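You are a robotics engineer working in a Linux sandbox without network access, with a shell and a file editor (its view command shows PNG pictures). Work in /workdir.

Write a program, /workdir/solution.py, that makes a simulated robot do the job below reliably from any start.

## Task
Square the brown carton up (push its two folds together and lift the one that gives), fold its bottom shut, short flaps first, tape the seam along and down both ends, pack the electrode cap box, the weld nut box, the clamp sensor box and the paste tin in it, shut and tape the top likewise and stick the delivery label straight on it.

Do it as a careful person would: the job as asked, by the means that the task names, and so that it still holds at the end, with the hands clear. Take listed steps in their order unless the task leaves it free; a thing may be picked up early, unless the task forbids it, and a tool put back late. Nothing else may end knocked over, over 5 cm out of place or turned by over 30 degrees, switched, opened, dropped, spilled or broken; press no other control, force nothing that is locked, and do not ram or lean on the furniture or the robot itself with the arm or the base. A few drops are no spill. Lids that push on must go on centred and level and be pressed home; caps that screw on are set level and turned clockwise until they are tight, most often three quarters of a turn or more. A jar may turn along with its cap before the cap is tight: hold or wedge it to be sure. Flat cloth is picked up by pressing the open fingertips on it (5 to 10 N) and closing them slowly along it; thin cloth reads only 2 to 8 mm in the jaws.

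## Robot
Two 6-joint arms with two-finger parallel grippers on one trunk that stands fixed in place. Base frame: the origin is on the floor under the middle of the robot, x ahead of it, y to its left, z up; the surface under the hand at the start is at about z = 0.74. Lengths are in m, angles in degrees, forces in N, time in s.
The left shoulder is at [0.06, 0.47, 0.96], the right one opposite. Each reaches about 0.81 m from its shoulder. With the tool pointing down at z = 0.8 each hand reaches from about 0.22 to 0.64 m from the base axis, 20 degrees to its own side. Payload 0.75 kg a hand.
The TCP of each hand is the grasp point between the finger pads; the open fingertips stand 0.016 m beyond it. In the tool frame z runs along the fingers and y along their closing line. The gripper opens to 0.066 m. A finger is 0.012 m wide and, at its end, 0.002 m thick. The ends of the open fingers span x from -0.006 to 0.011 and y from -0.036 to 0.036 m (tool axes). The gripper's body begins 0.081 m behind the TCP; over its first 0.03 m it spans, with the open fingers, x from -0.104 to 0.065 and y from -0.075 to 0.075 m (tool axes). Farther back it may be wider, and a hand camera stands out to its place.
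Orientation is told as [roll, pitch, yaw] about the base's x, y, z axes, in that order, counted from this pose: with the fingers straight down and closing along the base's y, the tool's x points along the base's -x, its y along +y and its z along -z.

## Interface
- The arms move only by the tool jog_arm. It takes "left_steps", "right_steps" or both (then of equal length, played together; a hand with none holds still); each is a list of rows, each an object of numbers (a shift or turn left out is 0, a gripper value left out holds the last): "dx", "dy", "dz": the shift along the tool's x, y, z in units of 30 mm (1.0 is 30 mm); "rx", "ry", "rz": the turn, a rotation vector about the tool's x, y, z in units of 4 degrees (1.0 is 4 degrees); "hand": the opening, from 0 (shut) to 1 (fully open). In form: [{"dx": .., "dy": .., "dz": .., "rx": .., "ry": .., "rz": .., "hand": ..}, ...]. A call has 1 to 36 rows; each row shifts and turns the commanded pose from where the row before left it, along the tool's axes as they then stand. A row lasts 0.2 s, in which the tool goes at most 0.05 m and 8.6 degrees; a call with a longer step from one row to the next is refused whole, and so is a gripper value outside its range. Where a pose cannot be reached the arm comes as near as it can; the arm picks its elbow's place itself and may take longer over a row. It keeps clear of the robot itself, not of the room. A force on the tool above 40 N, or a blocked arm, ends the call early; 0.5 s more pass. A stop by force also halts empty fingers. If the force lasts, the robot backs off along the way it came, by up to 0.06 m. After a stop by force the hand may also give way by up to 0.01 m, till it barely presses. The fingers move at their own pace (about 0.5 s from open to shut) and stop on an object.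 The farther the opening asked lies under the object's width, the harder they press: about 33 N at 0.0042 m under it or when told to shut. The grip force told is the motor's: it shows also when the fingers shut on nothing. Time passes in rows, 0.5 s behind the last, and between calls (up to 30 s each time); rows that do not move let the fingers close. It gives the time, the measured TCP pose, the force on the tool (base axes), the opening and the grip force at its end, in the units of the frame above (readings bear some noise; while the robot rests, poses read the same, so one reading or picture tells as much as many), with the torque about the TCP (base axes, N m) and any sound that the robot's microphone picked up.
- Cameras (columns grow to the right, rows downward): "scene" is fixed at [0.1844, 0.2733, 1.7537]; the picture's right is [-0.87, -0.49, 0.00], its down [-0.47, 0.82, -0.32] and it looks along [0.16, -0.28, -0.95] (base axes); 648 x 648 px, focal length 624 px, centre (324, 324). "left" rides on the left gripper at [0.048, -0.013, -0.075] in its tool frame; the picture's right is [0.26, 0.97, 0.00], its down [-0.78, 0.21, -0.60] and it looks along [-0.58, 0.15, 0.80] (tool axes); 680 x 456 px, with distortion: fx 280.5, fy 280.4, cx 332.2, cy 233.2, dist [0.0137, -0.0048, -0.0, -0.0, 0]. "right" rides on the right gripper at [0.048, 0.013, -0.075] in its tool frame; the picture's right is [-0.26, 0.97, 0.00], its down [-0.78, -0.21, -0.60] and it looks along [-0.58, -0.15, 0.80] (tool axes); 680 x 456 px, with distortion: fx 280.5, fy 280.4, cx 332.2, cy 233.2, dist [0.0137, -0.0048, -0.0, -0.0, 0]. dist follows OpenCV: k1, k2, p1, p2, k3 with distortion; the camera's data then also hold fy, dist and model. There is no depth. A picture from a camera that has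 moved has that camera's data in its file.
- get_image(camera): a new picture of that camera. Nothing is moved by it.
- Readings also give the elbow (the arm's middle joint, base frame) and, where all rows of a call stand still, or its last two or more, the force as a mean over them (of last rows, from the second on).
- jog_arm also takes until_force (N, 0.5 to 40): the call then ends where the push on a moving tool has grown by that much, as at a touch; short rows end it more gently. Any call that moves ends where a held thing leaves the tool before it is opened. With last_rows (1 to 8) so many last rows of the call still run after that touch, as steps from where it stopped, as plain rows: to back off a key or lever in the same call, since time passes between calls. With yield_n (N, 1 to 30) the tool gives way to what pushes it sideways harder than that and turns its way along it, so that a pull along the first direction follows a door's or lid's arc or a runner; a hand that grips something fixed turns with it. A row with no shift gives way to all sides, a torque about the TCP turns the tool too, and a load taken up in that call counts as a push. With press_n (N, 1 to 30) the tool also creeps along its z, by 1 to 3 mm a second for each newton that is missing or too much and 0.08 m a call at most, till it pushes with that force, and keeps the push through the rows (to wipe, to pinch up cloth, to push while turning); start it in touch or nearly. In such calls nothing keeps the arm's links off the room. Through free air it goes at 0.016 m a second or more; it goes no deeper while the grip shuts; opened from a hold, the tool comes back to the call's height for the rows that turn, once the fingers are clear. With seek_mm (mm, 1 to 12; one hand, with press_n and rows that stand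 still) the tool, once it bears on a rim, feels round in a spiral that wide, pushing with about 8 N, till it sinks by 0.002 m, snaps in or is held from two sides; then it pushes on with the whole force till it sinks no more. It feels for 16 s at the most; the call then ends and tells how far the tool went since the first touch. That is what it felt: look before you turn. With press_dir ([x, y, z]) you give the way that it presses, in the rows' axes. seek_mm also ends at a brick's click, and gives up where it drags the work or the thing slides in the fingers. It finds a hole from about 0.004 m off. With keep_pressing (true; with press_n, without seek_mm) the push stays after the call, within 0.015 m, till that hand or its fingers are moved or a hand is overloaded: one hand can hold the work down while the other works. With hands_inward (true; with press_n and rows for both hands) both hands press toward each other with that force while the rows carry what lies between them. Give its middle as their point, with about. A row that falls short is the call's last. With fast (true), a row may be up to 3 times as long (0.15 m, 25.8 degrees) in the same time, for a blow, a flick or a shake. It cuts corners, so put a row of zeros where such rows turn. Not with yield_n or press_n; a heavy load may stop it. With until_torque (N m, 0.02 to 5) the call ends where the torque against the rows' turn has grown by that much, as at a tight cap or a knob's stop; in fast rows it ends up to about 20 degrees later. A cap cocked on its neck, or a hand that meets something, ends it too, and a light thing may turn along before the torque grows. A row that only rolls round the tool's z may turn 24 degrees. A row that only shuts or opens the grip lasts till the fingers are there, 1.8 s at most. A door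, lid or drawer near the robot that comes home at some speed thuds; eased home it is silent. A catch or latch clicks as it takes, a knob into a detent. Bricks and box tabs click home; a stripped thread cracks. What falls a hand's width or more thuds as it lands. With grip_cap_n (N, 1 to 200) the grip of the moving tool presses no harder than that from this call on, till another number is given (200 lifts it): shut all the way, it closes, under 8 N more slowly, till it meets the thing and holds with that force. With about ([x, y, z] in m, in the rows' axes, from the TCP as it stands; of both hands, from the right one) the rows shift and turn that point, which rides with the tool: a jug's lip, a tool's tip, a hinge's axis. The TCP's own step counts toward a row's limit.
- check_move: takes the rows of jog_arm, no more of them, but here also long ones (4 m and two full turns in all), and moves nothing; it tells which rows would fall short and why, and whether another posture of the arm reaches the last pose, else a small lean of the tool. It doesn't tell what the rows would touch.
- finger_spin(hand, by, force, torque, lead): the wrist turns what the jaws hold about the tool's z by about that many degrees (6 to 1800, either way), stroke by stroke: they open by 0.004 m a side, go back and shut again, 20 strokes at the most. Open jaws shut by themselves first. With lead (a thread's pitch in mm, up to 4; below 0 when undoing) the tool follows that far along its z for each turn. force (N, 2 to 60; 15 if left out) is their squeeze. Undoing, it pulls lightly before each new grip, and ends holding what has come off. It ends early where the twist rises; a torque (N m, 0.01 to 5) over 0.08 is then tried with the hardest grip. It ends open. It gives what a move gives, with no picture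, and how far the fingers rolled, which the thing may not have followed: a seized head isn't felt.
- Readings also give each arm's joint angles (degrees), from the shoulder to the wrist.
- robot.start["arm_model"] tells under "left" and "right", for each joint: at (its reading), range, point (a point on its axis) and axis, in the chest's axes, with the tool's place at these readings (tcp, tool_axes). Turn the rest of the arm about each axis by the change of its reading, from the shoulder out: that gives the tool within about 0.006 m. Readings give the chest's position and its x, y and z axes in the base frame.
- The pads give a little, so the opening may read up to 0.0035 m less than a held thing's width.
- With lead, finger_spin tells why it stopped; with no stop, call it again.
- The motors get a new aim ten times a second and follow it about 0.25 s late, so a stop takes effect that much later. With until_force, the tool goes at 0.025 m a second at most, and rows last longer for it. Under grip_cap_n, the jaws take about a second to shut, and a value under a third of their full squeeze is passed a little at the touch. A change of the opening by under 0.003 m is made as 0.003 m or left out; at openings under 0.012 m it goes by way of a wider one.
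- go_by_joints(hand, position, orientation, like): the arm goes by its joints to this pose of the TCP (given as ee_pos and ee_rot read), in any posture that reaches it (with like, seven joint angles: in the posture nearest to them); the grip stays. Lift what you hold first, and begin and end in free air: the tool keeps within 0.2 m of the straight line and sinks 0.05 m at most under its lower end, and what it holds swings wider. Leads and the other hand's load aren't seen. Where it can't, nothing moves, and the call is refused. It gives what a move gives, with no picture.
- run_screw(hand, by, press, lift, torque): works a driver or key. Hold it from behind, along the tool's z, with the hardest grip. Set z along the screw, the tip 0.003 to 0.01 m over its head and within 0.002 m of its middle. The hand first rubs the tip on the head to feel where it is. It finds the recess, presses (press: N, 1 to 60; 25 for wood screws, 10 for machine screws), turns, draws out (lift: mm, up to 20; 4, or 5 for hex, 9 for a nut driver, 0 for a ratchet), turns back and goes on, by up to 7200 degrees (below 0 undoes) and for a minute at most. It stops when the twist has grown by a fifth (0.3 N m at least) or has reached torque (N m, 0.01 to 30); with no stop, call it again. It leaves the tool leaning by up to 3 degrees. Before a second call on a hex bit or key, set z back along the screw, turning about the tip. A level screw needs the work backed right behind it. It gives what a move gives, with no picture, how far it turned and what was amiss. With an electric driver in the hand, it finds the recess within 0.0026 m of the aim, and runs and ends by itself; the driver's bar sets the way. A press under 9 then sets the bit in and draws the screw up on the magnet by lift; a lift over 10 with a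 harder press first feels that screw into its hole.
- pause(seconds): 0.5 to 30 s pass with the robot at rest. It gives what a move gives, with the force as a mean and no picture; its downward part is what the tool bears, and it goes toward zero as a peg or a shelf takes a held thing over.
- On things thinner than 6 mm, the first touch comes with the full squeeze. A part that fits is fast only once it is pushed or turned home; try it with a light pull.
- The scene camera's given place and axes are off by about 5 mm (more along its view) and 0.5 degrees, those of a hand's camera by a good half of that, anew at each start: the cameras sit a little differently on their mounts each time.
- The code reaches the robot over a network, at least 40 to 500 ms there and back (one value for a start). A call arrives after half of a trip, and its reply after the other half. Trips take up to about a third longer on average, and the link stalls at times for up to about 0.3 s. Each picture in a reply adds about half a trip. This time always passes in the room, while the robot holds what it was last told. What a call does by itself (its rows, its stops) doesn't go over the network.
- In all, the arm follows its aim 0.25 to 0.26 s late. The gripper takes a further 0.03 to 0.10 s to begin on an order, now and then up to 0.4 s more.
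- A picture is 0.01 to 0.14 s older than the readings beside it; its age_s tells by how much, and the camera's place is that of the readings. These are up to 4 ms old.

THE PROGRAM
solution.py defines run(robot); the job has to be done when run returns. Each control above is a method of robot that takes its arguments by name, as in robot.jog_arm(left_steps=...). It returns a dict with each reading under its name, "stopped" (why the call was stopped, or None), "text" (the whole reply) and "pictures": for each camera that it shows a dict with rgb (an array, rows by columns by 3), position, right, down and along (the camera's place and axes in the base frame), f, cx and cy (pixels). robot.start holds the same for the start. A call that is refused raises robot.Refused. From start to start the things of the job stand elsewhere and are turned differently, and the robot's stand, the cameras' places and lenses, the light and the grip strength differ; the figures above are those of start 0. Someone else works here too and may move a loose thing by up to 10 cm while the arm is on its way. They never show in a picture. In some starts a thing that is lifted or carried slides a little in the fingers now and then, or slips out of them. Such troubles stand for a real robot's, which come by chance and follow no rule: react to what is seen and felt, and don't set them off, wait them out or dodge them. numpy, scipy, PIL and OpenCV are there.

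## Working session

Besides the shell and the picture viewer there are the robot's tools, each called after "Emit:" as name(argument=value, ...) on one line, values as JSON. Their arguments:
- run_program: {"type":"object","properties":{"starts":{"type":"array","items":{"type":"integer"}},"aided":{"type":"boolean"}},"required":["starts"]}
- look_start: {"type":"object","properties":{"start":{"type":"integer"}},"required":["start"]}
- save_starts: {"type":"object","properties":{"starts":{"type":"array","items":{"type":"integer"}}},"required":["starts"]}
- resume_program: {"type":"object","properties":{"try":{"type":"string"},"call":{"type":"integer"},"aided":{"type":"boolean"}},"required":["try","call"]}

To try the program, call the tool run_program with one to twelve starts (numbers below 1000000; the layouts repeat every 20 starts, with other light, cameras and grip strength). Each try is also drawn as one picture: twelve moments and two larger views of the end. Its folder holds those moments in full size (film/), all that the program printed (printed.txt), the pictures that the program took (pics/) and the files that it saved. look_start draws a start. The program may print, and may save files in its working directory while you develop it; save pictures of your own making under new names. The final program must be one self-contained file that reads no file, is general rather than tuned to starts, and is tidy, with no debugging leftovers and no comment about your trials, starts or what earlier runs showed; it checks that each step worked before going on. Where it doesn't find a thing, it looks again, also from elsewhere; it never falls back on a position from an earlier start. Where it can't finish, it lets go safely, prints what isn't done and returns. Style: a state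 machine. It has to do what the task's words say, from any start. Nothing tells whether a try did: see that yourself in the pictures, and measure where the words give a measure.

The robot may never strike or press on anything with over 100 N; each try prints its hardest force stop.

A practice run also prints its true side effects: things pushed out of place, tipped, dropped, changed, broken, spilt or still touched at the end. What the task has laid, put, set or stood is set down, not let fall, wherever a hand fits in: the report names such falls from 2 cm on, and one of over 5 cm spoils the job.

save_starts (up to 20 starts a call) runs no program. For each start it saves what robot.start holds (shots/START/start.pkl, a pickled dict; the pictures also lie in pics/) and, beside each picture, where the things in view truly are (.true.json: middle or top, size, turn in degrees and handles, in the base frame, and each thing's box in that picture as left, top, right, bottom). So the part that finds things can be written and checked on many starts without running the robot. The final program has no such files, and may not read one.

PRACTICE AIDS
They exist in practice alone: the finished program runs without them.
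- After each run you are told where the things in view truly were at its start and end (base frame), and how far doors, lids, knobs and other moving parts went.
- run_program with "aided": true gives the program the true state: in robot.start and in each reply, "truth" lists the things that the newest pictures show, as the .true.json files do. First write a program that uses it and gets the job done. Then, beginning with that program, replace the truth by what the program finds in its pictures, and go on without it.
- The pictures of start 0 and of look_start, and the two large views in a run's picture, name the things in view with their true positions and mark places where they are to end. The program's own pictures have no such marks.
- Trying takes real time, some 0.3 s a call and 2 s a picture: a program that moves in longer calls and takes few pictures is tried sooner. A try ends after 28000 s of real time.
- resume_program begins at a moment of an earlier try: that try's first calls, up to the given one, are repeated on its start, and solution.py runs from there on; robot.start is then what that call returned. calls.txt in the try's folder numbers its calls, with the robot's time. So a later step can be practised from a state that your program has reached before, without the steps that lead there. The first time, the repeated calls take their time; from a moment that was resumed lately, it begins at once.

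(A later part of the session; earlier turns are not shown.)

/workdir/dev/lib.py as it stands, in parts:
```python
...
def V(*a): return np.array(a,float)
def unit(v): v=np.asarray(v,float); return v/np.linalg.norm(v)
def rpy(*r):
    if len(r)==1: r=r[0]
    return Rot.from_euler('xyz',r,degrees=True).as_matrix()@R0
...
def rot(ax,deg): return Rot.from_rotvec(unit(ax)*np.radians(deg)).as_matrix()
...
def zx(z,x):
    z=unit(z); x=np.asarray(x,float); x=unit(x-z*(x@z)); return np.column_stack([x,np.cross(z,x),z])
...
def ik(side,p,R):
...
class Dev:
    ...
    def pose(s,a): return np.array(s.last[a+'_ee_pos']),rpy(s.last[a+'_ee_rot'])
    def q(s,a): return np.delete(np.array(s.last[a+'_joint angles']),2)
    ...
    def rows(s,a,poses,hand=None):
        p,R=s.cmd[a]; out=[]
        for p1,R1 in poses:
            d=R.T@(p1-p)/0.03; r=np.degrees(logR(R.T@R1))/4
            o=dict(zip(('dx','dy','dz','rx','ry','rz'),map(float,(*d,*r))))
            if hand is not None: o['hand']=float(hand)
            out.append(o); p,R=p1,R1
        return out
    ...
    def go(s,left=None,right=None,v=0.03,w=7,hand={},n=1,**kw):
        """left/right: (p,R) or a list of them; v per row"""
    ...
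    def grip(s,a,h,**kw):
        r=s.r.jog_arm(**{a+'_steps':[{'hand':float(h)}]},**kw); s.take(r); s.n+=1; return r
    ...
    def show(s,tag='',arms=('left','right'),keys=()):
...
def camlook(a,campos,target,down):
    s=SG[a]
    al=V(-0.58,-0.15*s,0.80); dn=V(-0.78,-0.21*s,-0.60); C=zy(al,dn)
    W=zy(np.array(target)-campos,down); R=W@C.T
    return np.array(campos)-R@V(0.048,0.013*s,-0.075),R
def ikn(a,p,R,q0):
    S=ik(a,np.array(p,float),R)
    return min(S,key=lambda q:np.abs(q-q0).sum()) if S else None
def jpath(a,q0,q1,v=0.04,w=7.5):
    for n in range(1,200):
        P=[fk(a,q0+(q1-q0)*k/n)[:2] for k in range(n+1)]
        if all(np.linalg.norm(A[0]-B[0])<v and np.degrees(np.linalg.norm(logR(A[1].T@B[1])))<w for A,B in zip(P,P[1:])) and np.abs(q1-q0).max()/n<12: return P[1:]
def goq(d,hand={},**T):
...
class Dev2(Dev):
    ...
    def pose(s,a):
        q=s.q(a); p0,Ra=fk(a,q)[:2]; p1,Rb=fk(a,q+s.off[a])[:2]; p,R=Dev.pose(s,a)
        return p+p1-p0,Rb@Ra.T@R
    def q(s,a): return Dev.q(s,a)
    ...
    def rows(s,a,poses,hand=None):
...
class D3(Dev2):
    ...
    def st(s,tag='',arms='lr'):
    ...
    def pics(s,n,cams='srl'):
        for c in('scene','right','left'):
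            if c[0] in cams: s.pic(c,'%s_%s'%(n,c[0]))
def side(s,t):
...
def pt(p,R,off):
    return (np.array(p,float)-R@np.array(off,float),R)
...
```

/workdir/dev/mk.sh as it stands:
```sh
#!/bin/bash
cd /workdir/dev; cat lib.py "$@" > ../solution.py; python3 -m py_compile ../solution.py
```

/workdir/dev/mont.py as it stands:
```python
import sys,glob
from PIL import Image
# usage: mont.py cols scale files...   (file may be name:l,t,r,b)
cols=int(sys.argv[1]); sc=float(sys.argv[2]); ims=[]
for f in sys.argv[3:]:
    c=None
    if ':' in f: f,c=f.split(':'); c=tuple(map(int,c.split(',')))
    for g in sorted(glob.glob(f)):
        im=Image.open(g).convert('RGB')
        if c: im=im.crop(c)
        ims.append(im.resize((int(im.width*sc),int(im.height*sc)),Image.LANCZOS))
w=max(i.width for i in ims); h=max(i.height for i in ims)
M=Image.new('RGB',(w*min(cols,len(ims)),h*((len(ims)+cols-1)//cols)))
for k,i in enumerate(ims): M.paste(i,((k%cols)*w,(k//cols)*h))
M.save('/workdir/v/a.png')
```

View /workdir/v/a.png

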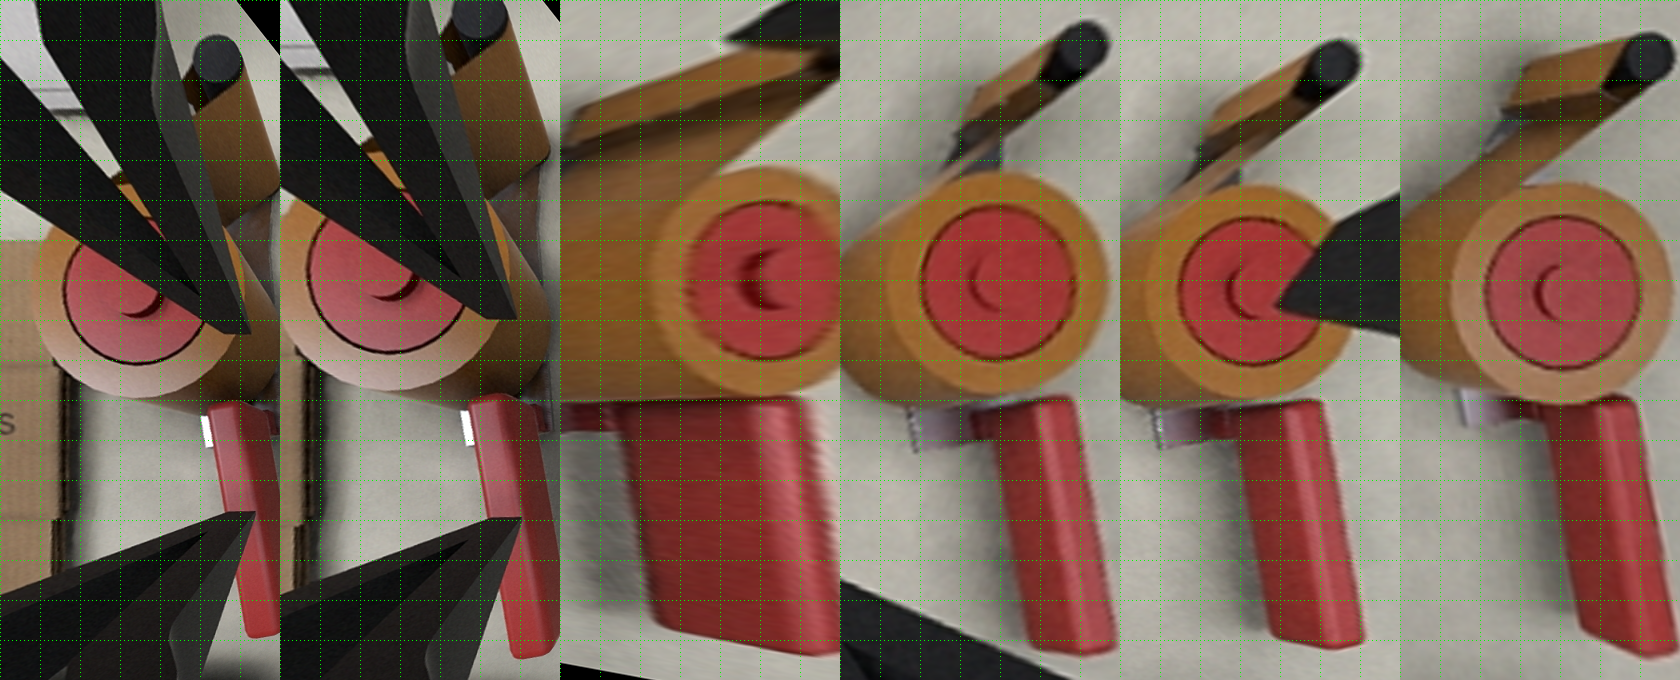

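```bash
cd /workdir/dev; cat >> lib.py <<'E'
def gunR(t,psi,lean=0):
    """tool orientation with gun: travel t, handle psi degrees ahead of vertical"""
    t=unit(t); p=np.radians(psi); z=np.cross(t,Z); return rot(t,lean)@zx(z,np.cos(p)*Z+np.sin(p)*t)
E
python3 - <<'E'
from lib import *
ro=V(-0.188,-0.0314,-0.010)
for name,t,c in (('along y',Y,V(0.37,-0.17,0)),('diag30',rot(Z,30)@Y,V(0.37,-0.17,0)),('diag60',rot(Z,60)@Y,V(0.37,-0.17,0)),('along x',-X,V(0.37,-0.15,0))):
    print(name)
    for top in (0.93,0.845):
      for s,dz,psi in ((-0.135,-0.05,-30),(-0.135,0,-10),(0,0.012,10),(0.135,0.012,50),(0.135,-0.05,60)):
        p,R=pt(c+s*t+Z*(top+dz),gunR(t,psi),ro)
        print('  ',top,s,psi,p.round(2),[q.round().astype(int).tolist() for q in ik('right',p,R)])
E
```

```text
along y
   0.93 -0.135 -30 [ 0.38 -0.43  1.03] [[20, -23, 164, -155, 54, 14], [20, -23, 164, 25, -54, -166]]
   0.93 -0.135 -10 [ 0.38 -0.37  1.11] [[40, -32, 149, -118, 47, -42], [40, -32, 149, 62, -47, 138]]
   0.93 0 10 [ 0.38 -0.17  1.13] [[68, -1, 117, -100, 70, -73], [68, -1, 117, 80, -70, 107]]
   0.93 0.135 50 [0.38 0.09 1.09] [[78, 51, 41, -91, 78, -137], [78, 51, 41, 89, -78, 43]]
   0.93 0.135 60 [0.38 0.11 1.  ] [[78, 64, 32, -91, 78, -143], [78, 64, 32, 89, -78, 37]]
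   0.845 -0.135 -30 [ 0.38 -0.43  0.94] [[20, 12, 167, -160, 88, 29], [20, 12, 167, 20, -88, -151]]
   0.845 -0.135 -10 [ 0.38 -0.37  1.02] [[40, -15, 159, -133, 63, -16], [40, -15, 159, 47, -63, 164]]
   0.845 0 10 [ 0.38 -0.17  1.05] [[68, 8, 124, -105, 74, -56], [68, 8, 124, 75, -74, 124]]
   0.845 0.135 50 [0.38 0.09 1.  ] [[78, 56, 49, -93, 78, -125], [78, 56, 49, 87, -78, 55]]
   0.845 0.135 60 [0.38 0.11 0.92] []
diag30
   0.93 -0.135 -30 [ 0.51 -0.39  1.03] [[-4, 4, 136, 139, 57, 55], [-4, 4, 136, -41, -57, -125]]
   0.93 -0.135 -10 [ 0.48 -0.34  1.11] [[8, -13, 134, 142, 38, 42], [8, -13, 134, -38, -38, -138]]
   0.93 0 10 [ 0.38 -0.16  1.13] [[55, -14, 131, -134, 36, -51], [55, -14, 131, 46, -36, 129]]
   0.93 0.135 50 [0.25 0.06 1.09] [[88, 20, 96, -106, 62, -110], [88, 20, 96, 74, -62, 70]]
   0.93 0.135 60 [0.24 0.08 1.  ] [[89, 32, 95, -110, 66, -109], [89, 32, 95, 70, -66, 71]]
   0.845 -0.135 -30 [ 0.51 -0.39  0.94] [[-4, 20, 137, 144, 72, 43], [-4, 20, 137, -36, -72, -137]]
   0.845 -0.135 -10 [ 0.48 -0.34  1.02] [[8, 0, 141, 152, 55, 27], [8, 0, 141, -28, -55, -153]]
   0.845 0 10 [ 0.38 -0.16  1.05] [[55, -3, 139, -147, 51, -32], [55, -3, 139, 33, -51, 148]]
   0.845 0.135 50 [0.25 0.06 1.  ] [[88, 29, 101, -112, 66, -96], [88, 29, 101, 68, -66, 84]]
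   0.845 0.135 60 [0.24 0.08 0.92] [[89, 43, 95, -114, 70, -98], [89, 43, 95, 66, -70, 82]]
diag60
   0.93 -0.135 -30 [ 0.6  -0.29  1.03] [[1, 27, 98, 109, 65, 81], [1, 27, 98, -71, -65, -99]]
   0.93 -0.135 -10 [ 0.55 -0.26  1.11] [[5, 12, 104, 107, 59, 69], [5, 12, 104, -73, -59, -111]]
   0.93 0 10 [ 0.37 -0.16  1.13] [[33, -14, 131, 130, 37, 33], [33, -14, 131, -50, -37, -147]]
   0.93 0.135 50 [ 0.15 -0.03  1.09] [[92, -7, 133, -134, 47, -86], [92, -7, 133, 46, -47, 94]]
   0.93 0.135 60 [ 0.13 -0.02  1.  ] [[96, 9, 136, -138, 62, -82], [96, 9, 136, 42, -62, 98]]
   0.845 -0.135 -30 [ 0.6  -0.29  0.94] [[1, 38, 99, 114, 69, 69], [1, 38, 99, -66, -69, -111]]
   0.845 -0.135 -10 [ 0.55 -0.26  1.02] [[5, 20, 110, 115, 64, 54], [5, 20, 110, -65, -64, -126]]
   0.845 0 10 [ 0.37 -0.16  1.05] [[33, -3, 139, 144, 52, 14], [33, -3, 139, -36, -52, -166]]
   0.845 0.135 50 [ 0.15 -0.03  1.  ] [[92, 7, 139, -143, 62, -70], [92, 7, 139, 37, -62, 110]]
   0.845 0.135 60 [ 0.13 -0.02  0.92] [[96, 26, 136, -143, 76, -71], [96, 26, 136, 37, -76, 109]]
along x
   0.93 -0.135 -30 [ 0.63 -0.14  1.03] [[13, 57, 42, 92, 77, 111], [13, 57, 42, -88, -77, -69]]
   0.93 -0.135 -10 [ 0.57 -0.14  1.11] [[14, 37, 63, 93, 76, 90], [14, 37, 63, -87, -76, -90]]
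   0.93 0 10 [ 0.37 -0.14  1.13] [[23, 1, 114, 100, 69, 53], [23, 1, 114, -80, -69, -127]]
   0.93 0.135 50 [ 0.11 -0.14  1.09] [[69, -34, 155, 143, 37, -19], [69, -34, 155, -37, -37, 161]]
   0.93 0.135 60 [ 0.09 -0.14  1.  ] [[78, -13, 165, 166, 63, -54], [78, -13, 165, -14, -63, 126]]
   0.845 -0.135 -30 [ 0.63 -0.14  0.94] [[13, 64, 44, 94, 78, 101], [13, 64, 44, -86, -78, -79]]
   0.845 -0.135 -10 [ 0.57 -0.14  1.02] [[14, 43, 70, 96, 77, 77], [14, 43, 70, -84, -77, -103]]
   0.845 0 10 [ 0.37 -0.14  1.05] [[23, 10, 122, 106, 73, 36], [23, 10, 122, -74, -73, -144]]
   0.845 0.135 50 [ 0.11 -0.14  1.  ] [[69, -12, 163, 156, 64, -39], [69, -12, 163, -24, -64, 141]]
   0.845 0.135 60 [ 0.09 -0.14  0.92] [[78, 23, 165, 168, 97, -62], [78, 23, 165, -12, -97, 118]]
```

```bash
cd /workdir/dev; cat > e6.py <<'E'
def run(robot):
    d=D3(robot,7)
    u=rot(Z,10)@X; H=V(0.285,-0.599,0)+0.043*u
    d.go(right=(H+Z*0.92,rpy(0,0,10)),left=camlook('left',V(0.30,0.02,0.98),V(0.33,-0.5,0.8),-Z),hand={'right':0.7}); d.st('above')
    d.go(right=(H+Z*0.80,None)); d.st('above')
    d.go(right=(H+Z*0.757,None),v=0.01); d.st('down')
    d.grip('right',0); d.show('grip')
    d.pics('a','r')
    d.go(right=(H+Z*0.80,None),v=0.01); d.show('up')
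    d.go(right=(H+Z*0.95,None),v=0.02); d.show('up')
    d.pics('b','srl'); print(d.truth['red tape gun'])
    goq(d,right=(V(0.33,-0.33,1.08),gunR(Y,0))); d.show('nose down')
    d.go(left=camlook('left',V(0.50,-0.08,0.9),V(0.33,-0.33,0.85),-Z))
    d.pics('c','srl'); print(d.truth['red tape gun'])
E
./mk.sh e6.py; cd ..; python3 - <<'E'
import sys; sys.path.insert(0,'dev')
from lib import *
q0=ik('right',V(0.327,-0.59,0.95),rpy(0,0,10))[0]; q1=ikn('right',V(0.33,-0.33,1.08),gunR(Y,0),q0); print(q0,q1)
for p,R in jpath('right',q0,q1)[::2]: print(p.round(2),(p+R@V(-.19,-.03,0)).round(2))
E
```

```text
[-24.201   -8.3377 120.9875   0.      67.3501 -34.201 ] [  63.4349  -28.1659  153.3349 -106.0661   68.5569  -51.7696]
[ 0.32 -0.58  0.95] [ 0.51 -0.56  0.94]
[ 0.32 -0.57  0.95] [ 0.5  -0.51  0.92]
[ 0.31 -0.57  0.95] [ 0.47 -0.47  0.91]
[ 0.31 -0.56  0.96] [ 0.45 -0.44  0.89]
[ 0.32 -0.55  0.97] [ 0.43 -0.42  0.88]
[ 0.33 -0.54  0.98] [ 0.4  -0.4   0.87]
[ 0.34 -0.52  0.99] [ 0.39 -0.38  0.87]
[ 0.35 -0.5   1.01] [ 0.37 -0.37  0.86]
[ 0.36 -0.47  1.02] [ 0.36 -0.36  0.87]
[ 0.36 -0.43  1.04] [ 0.35 -0.35  0.87]
[ 0.35 -0.39  1.06] [ 0.34 -0.33  0.88]
[ 0.34 -0.35  1.07] [ 0.33 -0.31  0.88]
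```

Emit:
run_program(starts=[7], aided=true)

```text
start 7: the program ran to its end; ended at 24 s after 15 calls; force stops 0; side effects: spares gun is still touched; picture: runs/016_start7/film.png
truly, at the start (base frame, m): brown carton middle [0.335, -0.165, 0.742], turned -90.0 degrees; electrode cap box middle [0.25, 0.025, 0.754], turned -2.0 degrees; brown carton inside top [0.29, -0.165, 0.828], turned -90.0 degrees; weld nut box middle [0.396, 0.162, 0.759], turned -178.0 degrees; clamp sensor box middle [0.402, 0.024, 0.757], turned 55.0 degrees; paste tin middle [0.276, 0.214, 0.758], turned 58.0 degrees; delivery label middle [0.5, 0.075, 0.815], turned -90.0 degrees; brown carton back top flap middle [0.429, -0.335, 0.752], turned to 0.0 degrees (shut 90.0, open 0.0); brown carton back wall middle [0.335, -0.335, 0.752], turned to 178.0 degrees (shut 90.0, open 0.0); leaflet middle [0.669, -0.27, 0.873], turned -90.0 degrees; brown carton front top flap middle [0.429, -0.165, 0.742], turned to 0.0 degrees (shut 90.0, open 0.0); brown carton left top flap middle [0.425, -0.13, 0.749], turned to 0.0 degrees (shut 90.0, open 0.0); brown carton left wall middle [0.335, -0.13, 0.749], turned to 2.0 degrees (shut 90.0, open 0.0); brown carton back bottom flap middle [0.241, -0.335, 0.752], turned to 0.0 degrees (shut 90.0, open 0.0); red tape gun middle [0.374, -0.566, 0.769], turned 10.0 degrees; brown carton front bottom flap middle [0.241, -0.165, 0.742], turned to 0.0 degrees (shut 90.0, open 0.0)
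truly, at the end (base frame, m): electrode cap box middle [0.25, 0.025, 0.754], turned -2.0 degrees; brown carton inside top [0.29, -0.165, 0.828], turned -90.0 degrees; weld nut box middle [0.396, 0.162, 0.759], turned -178.0 degrees; clamp sensor box middle [0.402, 0.024, 0.757], turned 55.0 degrees; paste tin middle [0.276, 0.214, 0.758], turned 58.0 degrees; delivery label middle [0.5, 0.075, 0.815], turned -90.0 degrees; red tape gun middle [0.332, -0.352, 1.033], turned 2.0 degrees; brown carton left top flap middle [0.425, -0.13, 0.749], turned to 0.0 degrees (shut 90.0, open 0.0); brown carton left wall middle [0.335, -0.13, 0.749], turned to 2.0 degrees (shut 90.0, open 0.0); brown carton front top flap middle [0.429, -0.165, 0.742], turned to 0.0 degrees (shut 90.0, open 0.0); brown carton left bottom flap middle [0.245, -0.13, 0.749], turned to 0.0 degrees (shut 90.0, open 0.0); brown carton front bottom flap middle [0.241, -0.165, 0.742], turned to 0.0 degrees (shut 90.0, open 0.0); label feeder middle [0.526, 0.075, 0.777], turned -90.0 degrees; brown carton back top flap middle [0.429, -0.335, 0.752], turned to 0.0 degrees (shut 90.0, open 0.0); brown carton back wall middle [0.335, -0.335, 0.752], turned to 178.0 degrees (shut 90.0, open 0.0); brown carton back bottom flap middle [0.241, -0.335, 0.752], turned to 0.0 degrees (shut 90.0, open 0.0)
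truly, parts that move: brown carton back top flap turns from 90 (shut) to 0 (open) degrees: 0 at the start, 0 to 0 on the way, 0 at the end; brown carton back wall turns from 90 (shut) to 0 (open) degrees: 178 at the start, 178 to 178 on the way, 178 at the end; brown carton front top flap turns from 90 (shut) to 0 (open) degrees: 0 at the start, 0 to 0 on the way, 0 at the end; brown carton left top flap turns from 90 (shut) to 0 (open) degrees: 0 at the start, 0 to 0 on the way, 0 at the end; brown carton left wall turns from 90 (shut) to 0 (open) degrees: 2 at the start, 2 to 2 on the way, 2 at the end; brown carton back bottom flap turns from 90 (shut) to 0 (open) degrees: 0 at the start, 0 to 0 on the way, 0 at the end; brown carton front bottom flap turns from 90 (shut) to 0 (open) degrees: 0 at the start, 0 to 0 on the way, 0 at the end; brown carton left bottom flap turns from 90 (shut) to 0 (open) degrees: 0 at the start, 0 to 0 on the way, 0 at the end
above t4 L[302,-66,957] F[-4,7,6] R[329,-589,921] F[5,-2,4] C[0.335,-0.165,0.742] -90.0 0  Lw:2
above t6 L[303,-67,958] F[-5,7,6] R[332,-590,804] F[3,-2,4] C[0.335,-0.165,0.742] -90.0 0  Lw:2
down t8 L[303,-67,958] F[-3,6,6] R[332,-590,760] F[4,-2,5] C[0.335,-0.165,0.742] -90.0 0  Lw:2
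grip t=9 | l p=[ 0.304 -0.067  0.958] e=[-1  0  2] r=[-139   68  -45] F=[-3  5  5] w=0.0660 | r p=[ 0.332 -0.59   0.76 ] e=[5 2 3] r=[-1 -1 10] F=[-1 -1  4] w=0.0217
up t=11 | l p=[ 0.304 -0.067  0.958] e=[-1  0  2] r=[-139   68  -45] F=[-4  3  4] w=0.0660 | r p=[ 0.324 -0.586  0.792] e=[-3  6 -8] r=[ 0  1 10] F=[  1   0 -12] w=0.0217
up t=14 | l p=[ 0.304 -0.067  0.958] e=[0 0 2] r=[-139   68  -45] F=[-3  4  3] w=0.0660 | r p=[ 0.323 -0.587  0.939] e=[ -4   4 -11] r=[-1  2  9] F=[  0   0 -12] w=0.0216
{'name': 'red tape gun', 'centre': [0.367, -0.564, 0.938], 'size': [0.307, 0.125, 0.058], 'yaw': 11.0, 'tilt': 13, 'foot_top_z': [0.875, 1.002], 'handles': [[0.281, -0.598, 0.959]]}
nose down t=21 | l p=[ 0.304 -0.067  0.958] e=[ 0 -1  2] r=[-139   68  -45] F=[-2  2  3] w=0.0660 | r p=[ 0.33  -0.331  1.077] e=[ 0 -1 -3] r=[-110   86   72] F=[ 3  9 -4] w=0.0216
NOIK left [ 0.3871 -0.1163  0.9183] [-150.4571   62.9522  -75.6295]
NOIK left [ 0.4078 -0.1287  0.909 ] [-151.8107   61.6941  -82.1752]
NOIK left [ 0.4285 -0.1412  0.8997] [-152.812    60.374   -88.3983]
NOIK left [ 0.4492 -0.1536  0.8904] [-153.4905   59.01    -94.3311]
{'name': 'red tape gun', 'centre': [0.332, -0.352, 1.033], 'size': [0.307, 0.125, 0.058], 'yaw': 2.0, 'tilt': 101, 'foot_top_z': [0.876, 1.189], 'handles': [[0.313, -0.335, 1.124]]}
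```

```bash
cd /workdir; R=runs/016_start7; python3 dev/mont.py 3 0.8 $R/a_right.png $R/b_right.png $R/b_left.png $R/c_right.png $R/c_left.png $R/c_scene.png:150,190,648,648; cat $R/calls.txt | cut -c1-100
```

```text
1 4.3 s jog_arm
2 5.9 s jog_arm
3 7.7 s jog_arm
4 9.0 s jog_arm
5 9.3 s get_image
6 11.4 s jog_arm
7 13.9 s jog_arm
8 14.2 s get_image
9 14.7 s get_image
10 15.2 s get_image
11 20.9 s jog_arm
12 22.6 s jog_arm
13 23.0 s get_image
14 23.4 s get_image
15 23.9 s get_imageTraceback (most recent call last):
  File "/workdir/dev/mont.py", line 12, in <module>
    w=max(i.width for i in ims); h=max(i.height for i in ims)
ValueError: max() iterable argument is empty
```

View /workdir/v/a.png

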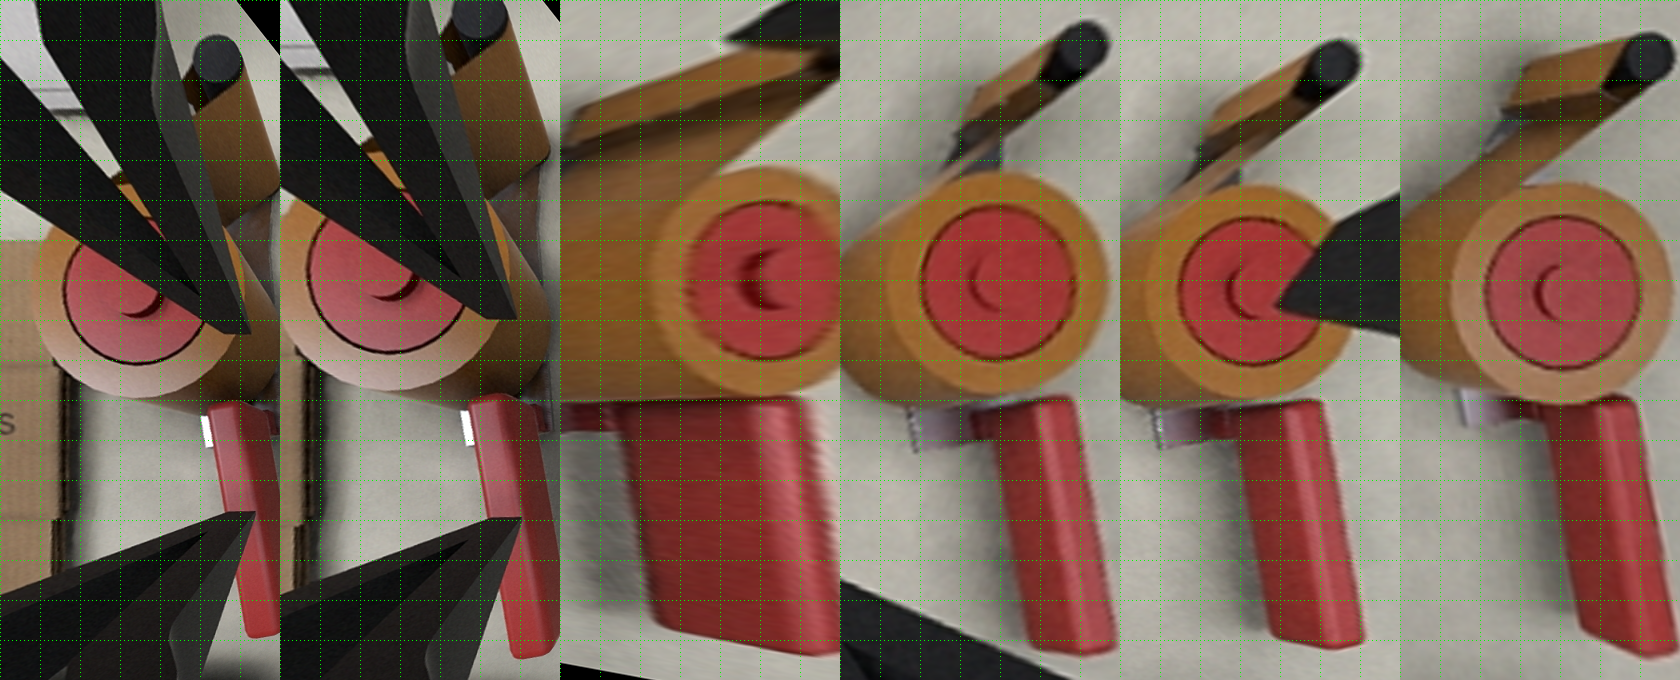

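```bash
cd /workdir; ls runs/016_start7; sed -i "s/'%s_%s'%(n,c\[0\])/'%s_%s'%(n,c[0])/" dev/lib.py; R=runs/016_start7; rm v/a.png; python3 dev/mont.py 3 0.8 $R/a_r.png $R/b_r.png $R/b_l.png $R/c_r.png $R/c_l.png $R/c_s.png:150,190,648,648
```

```text
a_r.pkl
a_r.png
b_l.pkl
b_l.png
b_r.pkl
b_r.png
b_s.pkl
b_s.png
c_l.pkl
c_l.png
c_r.pkl
c_r.png
c_s.pkl
c_s.png
calls.txt
cmdlog.pkl
film
film.png
pics
printed.txt
solution.py
```

View /workdir/v/a.png

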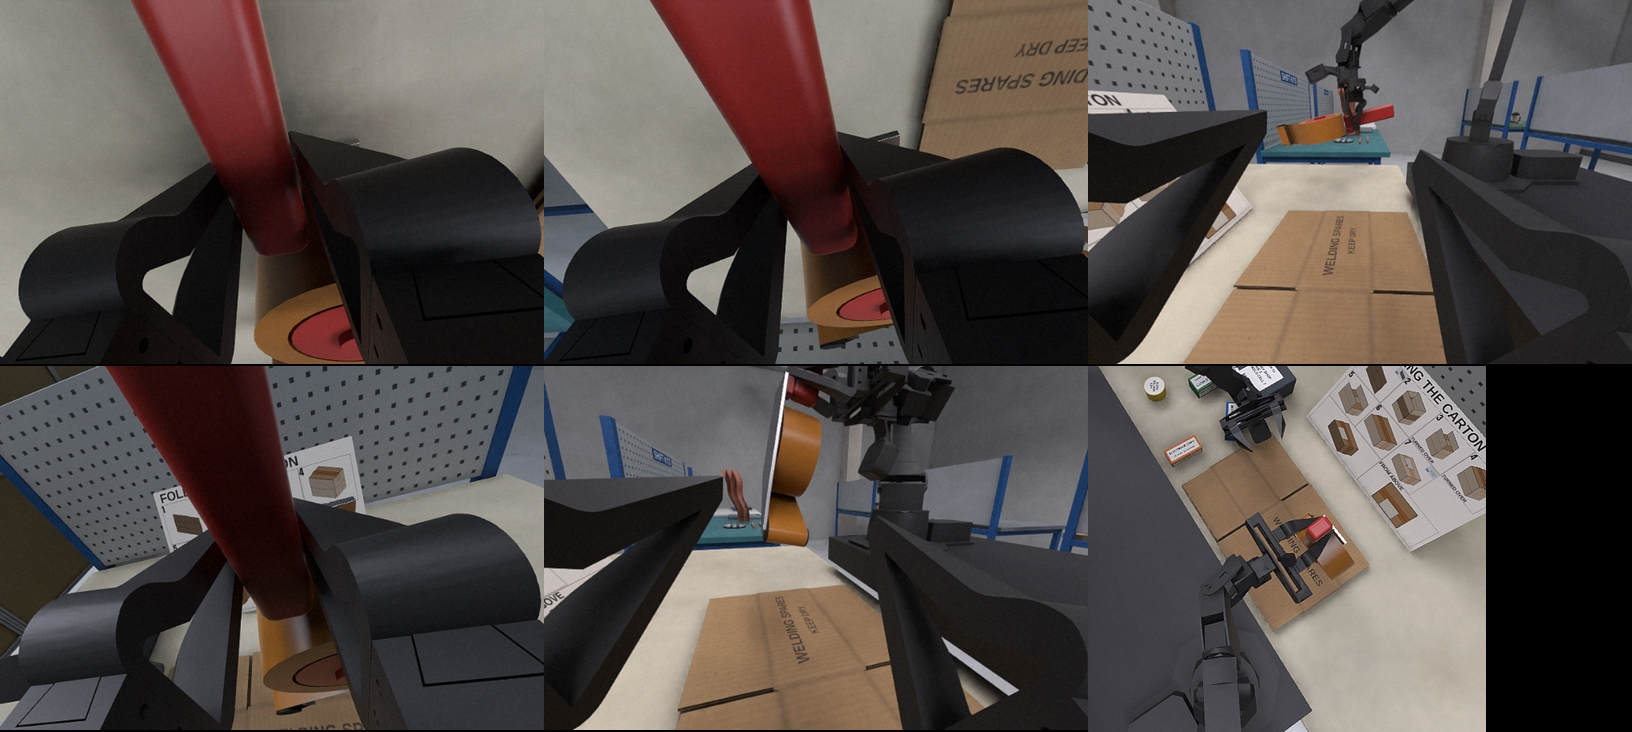

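```bash
cd /workdir/dev; cat >> lib.py <<'E'
def gunpose(p,t,psi,sag=11,ro=V(-0.186,-0.0314,-0.008)):
    G=gunR(t,psi); return (np.array(p,float)-G@ro,G@rot(Y,-sag))
def txt(d): print('   ',[l for l in d.last['text'].split('\n') if not l.startswith(('left_','right_','chest','time','truth'))])
E
cat > e7.py <<'E'
def run(robot):
    d=D3(robot,7,16)
    d.go(left=camlook('left',V(0.25,0.03,0.90),V(0.34,-0.3,0.78),-Z),right=gunpose((0.335,-0.36,0.82),Y,10))
    def s(tag,c='s'):
        d.pics(tag,c); d.st(tag,'r'); g=d.truth.get('red tape gun'); print('   ',g and (g['centre'],g['yaw'],g['tilt']),d.last['right_width'],[k for k in d.truth if 'tape' in k]); txt(d)
    for z in (0.775,0.766,0.760):
        d.go(right=gunpose((0.335,-0.36,z),Y,10),v=0.008); d.st(z,'r')
    s('a','sl')
    for y in (-0.33,-0.30,-0.26):
        d.go(right=gunpose((0.335,y,0.760),Y,10),v=0.008); d.st(y,'r')
    s('b','sl')
    d.go(right=gunpose((0.335,-0.25,0.79),Y,10),v=0.008); s('c','sl')
    d.go(right=gunpose((0.335,-0.22,0.80),Y,-30),v=0.008); s('d','sl')
    d.go(right=gunpose((0.335,-0.20,0.83),Y,-50),v=0.008); s('e','sl')
    d.go(right=gunpose((0.335,-0.16,0.90),Y,-10),v=0.008); s('f','sl')
E
./mk.sh e7.py
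```

```text
(no output)
```

Emit:
resume_program(try="016_start7", call=11, aided=true)

```text
start 7: the program ran to its end; ended at 50 s after 23 calls; force stops 0; side effects: spares gun is still touched; spares caps is still touched; picture: runs/017_start7/film.png
truly, at the start (base frame, m): brown carton middle [0.335, -0.165, 0.742], turned -90.0 degrees; electrode cap box middle [0.25, 0.025, 0.754], turned -2.0 degrees; brown carton inside top [0.29, -0.165, 0.828], turned -90.0 degrees; weld nut box middle [0.396, 0.162, 0.759], turned -178.0 degrees; clamp sensor box middle [0.402, 0.024, 0.757], turned 55.0 degrees; paste tin middle [0.276, 0.214, 0.758], turned 58.0 degrees; delivery label middle [0.5, 0.075, 0.815], turned -90.0 degrees; brown carton back top flap middle [0.429, -0.335, 0.752], turned to 0.0 degrees (shut 90.0, open 0.0); brown carton back wall middle [0.335, -0.335, 0.752], turned to 178.0 degrees (shut 90.0, open 0.0); leaflet middle [0.669, -0.27, 0.873], turned -90.0 degrees; brown carton front top flap middle [0.429, -0.165, 0.742], turned to 0.0 degrees (shut 90.0, open 0.0); brown carton left top flap middle [0.425, -0.13, 0.749], turned to 0.0 degrees (shut 90.0, open 0.0); brown carton left wall middle [0.335, -0.13, 0.749], turned to 2.0 degrees (shut 90.0, open 0.0); brown carton back bottom flap middle [0.241, -0.335, 0.752], turned to 0.0 degrees (shut 90.0, open 0.0); red tape gun middle [0.374, -0.566, 0.769], turned 10.0 degrees; brown carton front bottom flap middle [0.241, -0.165, 0.742], turned to 0.0 degrees (shut 90.0, open 0.0)
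truly, at the end (base frame, m): electrode cap box middle [0.25, 0.018, 0.754], turned 1.0 degrees; brown carton inside top [0.29, -0.165, 0.828], turned -90.0 degrees; weld nut box middle [0.396, 0.162, 0.759], turned -178.0 degrees; clamp sensor box middle [0.402, 0.024, 0.757], turned 55.0 degrees; paste tin middle [0.276, 0.214, 0.758], turned 58.0 degrees; delivery label middle [0.5, 0.075, 0.815], turned -90.0 degrees; red tape gun middle [0.336, -0.24, 1.028], turned 88.0 degrees; brown carton left bottom flap middle [0.245, -0.13, 0.749], turned to 0.0 degrees (shut 90.0, open 0.0); brown carton left wall middle [0.335, -0.13, 0.749], turned to 2.0 degrees (shut 90.0, open 0.0); brown carton front bottom flap middle [0.241, -0.165, 0.742], turned to 0.0 degrees (shut 90.0, open 0.0); brown carton left top flap middle [0.425, -0.13, 0.749], turned to 0.0 degrees (shut 90.0, open 0.0); brown carton front top flap middle [0.429, -0.165, 0.742], turned to 0.0 degrees (shut 90.0, open 0.0); label feeder middle [0.526, 0.075, 0.777], turned -90.0 degrees; brown carton back bottom flap middle [0.241, -0.335, 0.752], turned to 0.0 degrees (shut 90.0, open 0.0); brown carton back wall middle [0.335, -0.335, 0.752], turned to 178.0 degrees (shut 90.0, open 0.0); brown carton back top flap middle [0.429, -0.335, 0.752], turned to 0.0 degrees (shut 90.0, open 0.0)
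truly, parts that move: brown carton back top flap turns from 90 (shut) to 0 (open) degrees: 0 at the start, 0 to 0 on the way, 0 at the end; brown carton back wall turns from 90 (shut) to 0 (open) degrees: 178 at the start, 178 to 178 on the way, 178 at the end; brown carton front top flap turns from 90 (shut) to 0 (open) degrees: 0 at the start, 0 to 0 on the way, 0 at the end; brown carton left top flap turns from 90 (shut) to 0 (open) degrees: 0 at the start, 0 to 0 on the way, 0 at the end; brown carton left wall turns from 90 (shut) to 0 (open) degrees: 2 at the start, 2 to 2 on the way, 2 at the end; brown carton back bottom flap turns from 90 (shut) to 0 (open) degrees: 0 at the start, 0 to 0 on the way, 0 at the end; brown carton front bottom flap turns from 90 (shut) to 0 (open) degrees: 0 at the start, 0 to 0 on the way, 0 at the end; brown carton left bottom flap turns from 90 (shut) to 0 (open) degrees: 0 at the start, 0 to 0 on the way, 0 at the end
0.775 t24 R[343,-358,965] F[0,2,2] C[0.335,-0.165,0.742] -90.0 0  Lw:2
0.766 t26 R[344,-358,956] F[1,2,3] C[0.335,-0.165,0.742] -90.0 0  Lw:2
0.76 t27 R[344,-359,951] F[1,2,4] C[0.335,-0.165,0.746] -90.0 2  Lw:2
a t27 R[344,-359,951] F[1,2,4] CNone None None  Lw:2
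    ([0.339, -0.386, 0.911], -82.0, 91) 0.0216 ['red tape gun']
    ["right joints allow a turn about the tool's z of: [200.0, -140.0]"]
-0.33 t29 R[343,-332,952] F[-2,-7,5] CNone None None  Lw:2
-0.3 t31 R[345,-302,953] F[-2,-8,6] CNone None None  Lw:2
-0.26 t33 R[344,-262,953] F[-1,-8,7] CNone None None  Lw:2
b t33 R[344,-262,953] F[-1,-8,7] CNone None None  Lw:2
    ([0.339, -0.29, 0.914], -84.0, 90) 0.0216 ['red tape gun']
    ["right joints allow a turn about the tool's z of: [210.0, -140.0]"]
c t35 R[343,-253,971] F[0,0,-14] CNone None None  Lw:2
    ([0.337, -0.282, 0.932], -91.0, 89) 0.0216 ['red tape gun']
    ["right joints allow a turn about the tool's z of: [210.0, -130.0]"]
d t40 R[344,-339,947] F[0,3,0] CNone None None  Lw:2
    ([0.338, -0.336, 0.899], 89.0, 92) 0.0216 ['red tape gun']
    ["right joints allow a turn about the tool's z of: [150.0, -190.0]"]
e t42 R[345,-362,927] F[4,1,4] CNone None None  Lw:2
    ([0.339, -0.343, 0.884], 89.0, 93) 0.0216 ['red tape gun']
    ["right joints allow a turn about the tool's z of: [120.0, -220.0]"]
f t49 R[341,-227,1073] F[-1,-9,-5] CNone None None  Lw:2
    ([0.335, -0.24, 1.027], 88.0, 91) 0.0216 ['red tape gun']
    ["right joints allow a turn about the tool's z of: [220.0, -120.0]"]
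```

```bash
cd /workdir; R=runs/017_start7; rm v/a.png; python3 dev/mont.py 6 0.9 $R/[a-f]_l.png:130,0,430,330 ; cp v/a.png v/m0.png;  python3 dev/mont.py 6 0.9 $R/[a-f]_s.png:220,250,520,560; python3 -c "
import cv2,numpy as np
a=cv2.imread('v/m0.png');b=cv2.imread('v/a.png');cv2.imwrite('v/a.png',np.vstack([a,b]))"
```

```text
(no output)
```

View /workdir/v/a.png

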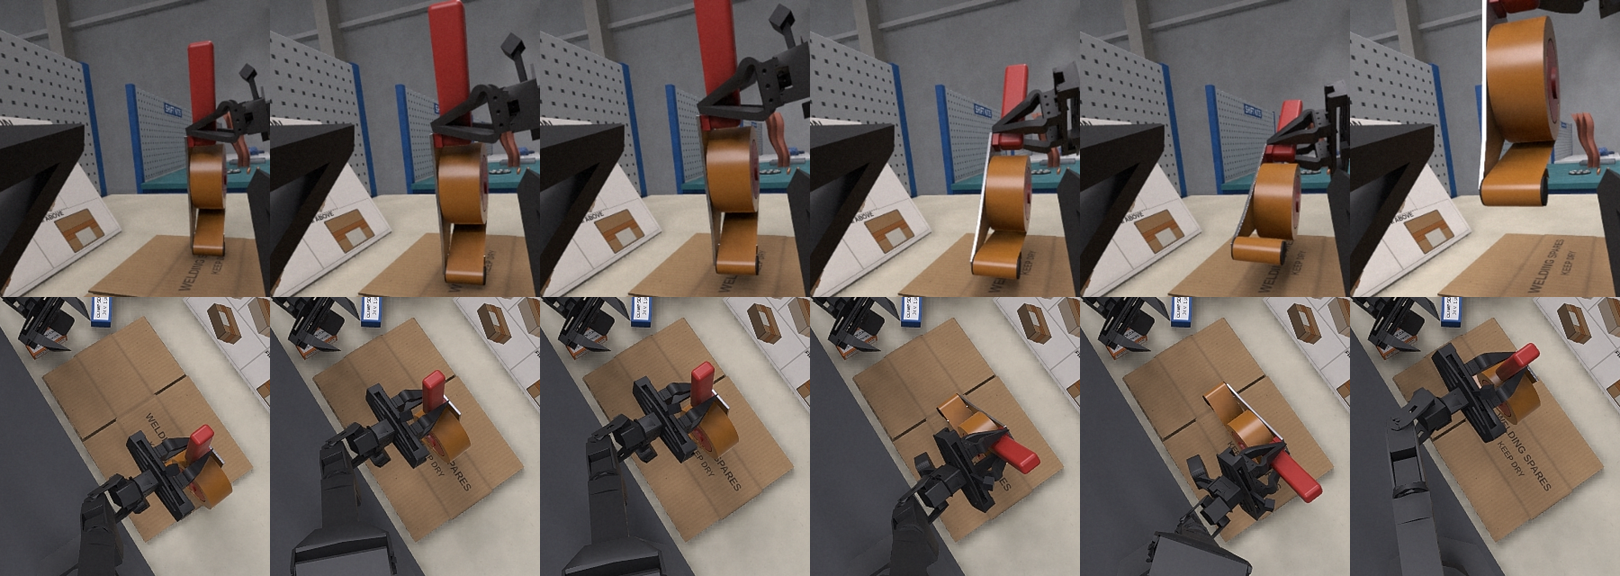

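```bash
cd /workdir/dev; cat >> lib.py <<'E'
def gs(d,tag,c='s'):
    d.pics(tag,c); g=d.truth.get('red tape gun'); p,R=d.pose('right'); d.st(tag,'r')
    print('    gun',g and (g['centre'],g['yaw'],g['tilt']),d.last['right_width'],'T',d.last['right_wrist_torque'],[k for k in d.truth if 'tape' in k and 'gun' not in k])
E
cat > e7.py <<'E'
def run(robot):
    d=D3(robot,7,16)
    d.go(left=camlook('left',V(0.27,0.05,0.95),V(0.34,-0.25,0.76),-Z),right=gunpose((0.335,-0.27,0.82),Y,10))
    for z in (0.770,0.762,0.756,0.750):
        d.go(right=gunpose((0.335,-0.27,z),Y,10),v=0.008); d.st(z,'r')
    gs(d,'a','l')
    for y in (-0.24,-0.20):
        d.go(right=gunpose((0.335,y,0.750),Y,10),v=0.008); d.st(y,'r')
    gs(d,'b','sl')
    d.go(right=gunpose((0.335,-0.19,0.80),Y,10),v=0.008); gs(d,'c','sl')
    d.go(right=[gunpose((0.335,-0.19,0.80),Y,41),gunpose((0.335,-0.19,0.755),Y,41)],v=0.008); gs(d,'d','sl')
    d.go(right=gunpose((0.335,-0.12,0.755),Y,41),v=0.008); gs(d,'e','sl')
    d.go(right=gunpose((0.335,-0.12,0.82),Y,41),v=0.008); gs(d,'f','sl')
E
./mk.sh e7.py; cat > /workdir/dev/two.sh <<'E'
#!/bin/bash
# two.sh run  crop1 crop2 : left pictures over scene pictures
cd /workdir; R=$(ls -d runs/$1_*); rm -f v/a.png
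python3 - "$R" "$2" "$3" "${4:-l}" "${5:-s}" <<'P'
import sys,glob,cv2,numpy as np
R=sys.argv[1]; rows=[]
for crop,c in ((sys.argv[2],sys.argv[4]),(sys.argv[3],sys.argv[5])):
    l,t,r,b=map(int,crop.split(',')); F=sorted(glob.glob(R+'/*_%s.png'%c)); ims=[]
    for f in F:
        im=cv2.imread(f)[t:b,l:r].copy(); cv2.putText(im,f.split('/')[-1][:-4],(3,16),0,0.6,(0,255,255),2); ims.append(im)
    n=max(1,min(len(ims),int(1900/(r-l))))
    for i in range(0,len(ims),n):
        g=ims[i:i+n]; g+=[g[0]*0]*(n-len(g)); im=np.hstack(g); rows.append(im)
W=max(r.shape[1] for r in rows); im=np.vstack([np.pad(r,((0,0),(0,W-r.shape[1]),(0,0))) for r in rows]); s=min(1,1600/W,1300/im.shape[0])
cv2.imwrite('v/a.png',cv2.resize(im,None,fx=s,fy=s,interpolation=cv2.INTER_AREA))
P
E
chmod +x two.sh
```

```text
(no output)
```

Emit:
resume_program(try="016_start7", call=11, aided=true)

```text
start 7: the program ran to its end; ended at 49 s after 22 calls; force stops 0; side effects: spares gun is still touched; picture: runs/018_start7/film.png
truly, at the start (base frame, m): brown carton middle [0.335, -0.165, 0.742], turned -90.0 degrees; electrode cap box middle [0.25, 0.025, 0.754], turned -2.0 degrees; brown carton inside top [0.29, -0.165, 0.828], turned -90.0 degrees; weld nut box middle [0.396, 0.162, 0.759], turned -178.0 degrees; clamp sensor box middle [0.402, 0.024, 0.757], turned 55.0 degrees; paste tin middle [0.276, 0.214, 0.758], turned 58.0 degrees; delivery label middle [0.5, 0.075, 0.815], turned -90.0 degrees; brown carton back top flap middle [0.429, -0.335, 0.752], turned to 0.0 degrees (shut 90.0, open 0.0); brown carton back wall middle [0.335, -0.335, 0.752], turned to 178.0 degrees (shut 90.0, open 0.0); leaflet middle [0.669, -0.27, 0.873], turned -90.0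 degrees; brown carton front top flap middle [0.429, -0.165, 0.742], turned to 0.0 degrees (shut 90.0, open 0.0); brown carton left top flap middle [0.425, -0.13, 0.749], turned to 0.0 degrees (shut 90.0, open 0.0); brown carton left wall middle [0.335, -0.13, 0.749], turned to 2.0 degrees (shut 90.0, open 0.0); brown carton back bottom flap middle [0.241, -0.335, 0.752], turned to 0.0 degrees (shut 90.0, open 0.0); red tape gun middle [0.374, -0.566, 0.769], turned 10.0 degrees; brown carton front bottom flap middle [0.241, -0.165, 0.742], turned to 0.0 degrees (shut 90.0, open 0.0)
truly, at the end (base frame, m): brown carton middle [0.335, -0.165, 0.742], turned -90.0 degrees; electrode cap box middle [0.25, 0.025, 0.754], turned -2.0 degrees; brown carton inside top [0.29, -0.165, 0.828], turned -90.0 degrees; weld nut box middle [0.396, 0.162, 0.759], turned -178.0 degrees; clamp sensor box middle [0.402, 0.024, 0.757], turned 55.0 degrees; paste tin middle [0.276, 0.214, 0.758], turned 58.0 degrees; delivery label middle [0.5, 0.075, 0.815], turned -90.0 degrees; red tape gun middle [0.337, -0.101, 0.943], turned -93.0 degrees; brown carton left bottom flap middle [0.245, -0.13, 0.749], turned to 0.0 degrees (shut 90.0, open 0.0); brown carton left wall middle [0.335, -0.13, 0.749], turned to 2.0 degrees (shut 90.0, open 0.0); brown carton front bottom flap middle [0.241, -0.165, 0.742], turned to 0.0 degrees (shut 90.0, open 0.0); brown carton left top flap middle [0.425, -0.13, 0.749], turned to 0.0 degrees (shut 90.0, open 0.0); brown carton front top flap middle [0.429, -0.165, 0.742], turned to 0.1 degrees (shut 90.0, open 0.0); label feeder middle [0.526, 0.075, 0.777], turned -90.0 degrees; brown carton back wall middle [0.335, -0.335, 0.752], turned to 178.0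 degrees (shut 90.0, open 0.0); brown carton back bottom flap middle [0.241, -0.335, 0.752], turned to 0.0 degrees (shut 90.0, open 0.0)
truly, parts that move: brown carton back top flap turns from 90 (shut) to 0 (open) degrees: 0 at the start, 0 to 0 on the way, 0 at the end; brown carton back wall turns from 90 (shut) to 0 (open) degrees: 178 at the start, 178 to 178 on the way, 178 at the end; brown carton front top flap turns from 90 (shut) to 0 (open) degrees: 0 at the start, 0 to 0.1 on the way, 0.1 at the end; brown carton left top flap turns from 90 (shut) to 0 (open) degrees: 0 at the start, 0 to 0 on the way, 0 at the end; brown carton left wall turns from 90 (shut) to 0 (open) degrees: 2 at the start, 2 to 2 on the way, 2 at the end; brown carton back bottom flap turns from 90 (shut) to 0 (open) degrees: 0 at the start, 0 to 0 on the way, 0 at the end; brown carton front bottom flap turns from 90 (shut) to 0 (open) degrees: 0 at the start, 0 to 0 on the way, 0 at the end; brown carton left bottom flap turns from 90 (shut) to 0 (open) degrees: 0 at the start, 0 to 0 on the way, 0 at the end
0.77 t25 R[343,-269,960] F[0,2,2] CNone None None  Lw:2
0.762 t26 R[343,-268,954] F[0,2,4] CNone None None  Lw:2
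0.756 t27 R[345,-267,953] F[-1,-1,10] CNone None None  Lw:2
0.75 t28 R[346,-267,953] F[-3,-3,16] CNone None None  Lw:2
a t28 R[346,-267,953] F[-3,-3,16] C[0.335,-0.165,0.742] -90.0 0  Lw:2
    gun ([0.341, -0.294, 0.913], -87.0, 90) 0.0216 T [-0.03, 0.04, -0.12] []
-0.24 t30 R[348,-239,953] F[0,-8,17] C[0.335,-0.165,0.742] -90.0 0  Lw:2
-0.2 t32 R[347,-198,952] F[0,-7,15] C[0.335,-0.165,0.742] -90.0 0  Lw:2
b t32 R[347,-198,952] F[0,-7,15] C[0.335,-0.165,0.742] -90.0 0  Lw:2
    gun ([0.341, -0.227, 0.913], -92.0, 89) 0.0216 T [-0.14, 0.11, 0.21] []
c t35 R[343,-193,979] F[1,-2,-13] C[0.335,-0.165,0.742] -90.0 0  Lw:2
    gun ([0.335, -0.221, 0.94], -100.0, 87) 0.0216 T [0.16, -0.4, -0.07] []
d t41 R[348,-92,932] F[-3,-11,18] C[0.335,-0.165,0.742] -90.0 0  Lw:2
    gun ([0.341, -0.135, 0.908], -91.0, 89) 0.0216 T [0.99, 1.99, 0.5] []
e t44 R[368,-76,928] F[-2,-33,20] C[0.335,-0.165,0.742] -90.0 0  Lw:2
    gun ([0.358, -0.12, 0.908], -95.0, 87) 0.0216 T [0.26, 2.16, 2.68] []
f t48 R[345,-56,963] F[1,1,-13] C[0.335,-0.165,0.742] -90.0 0  Lw:2
    gun ([0.337, -0.101, 0.943], -93.0, 86) 0.0216 T [0.31, -0.17, 0.15] []
```

```bash
cd /workdir; dev/two.sh 018 150,0,450,330 220,250,520,560
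```

```text
(no output)
```

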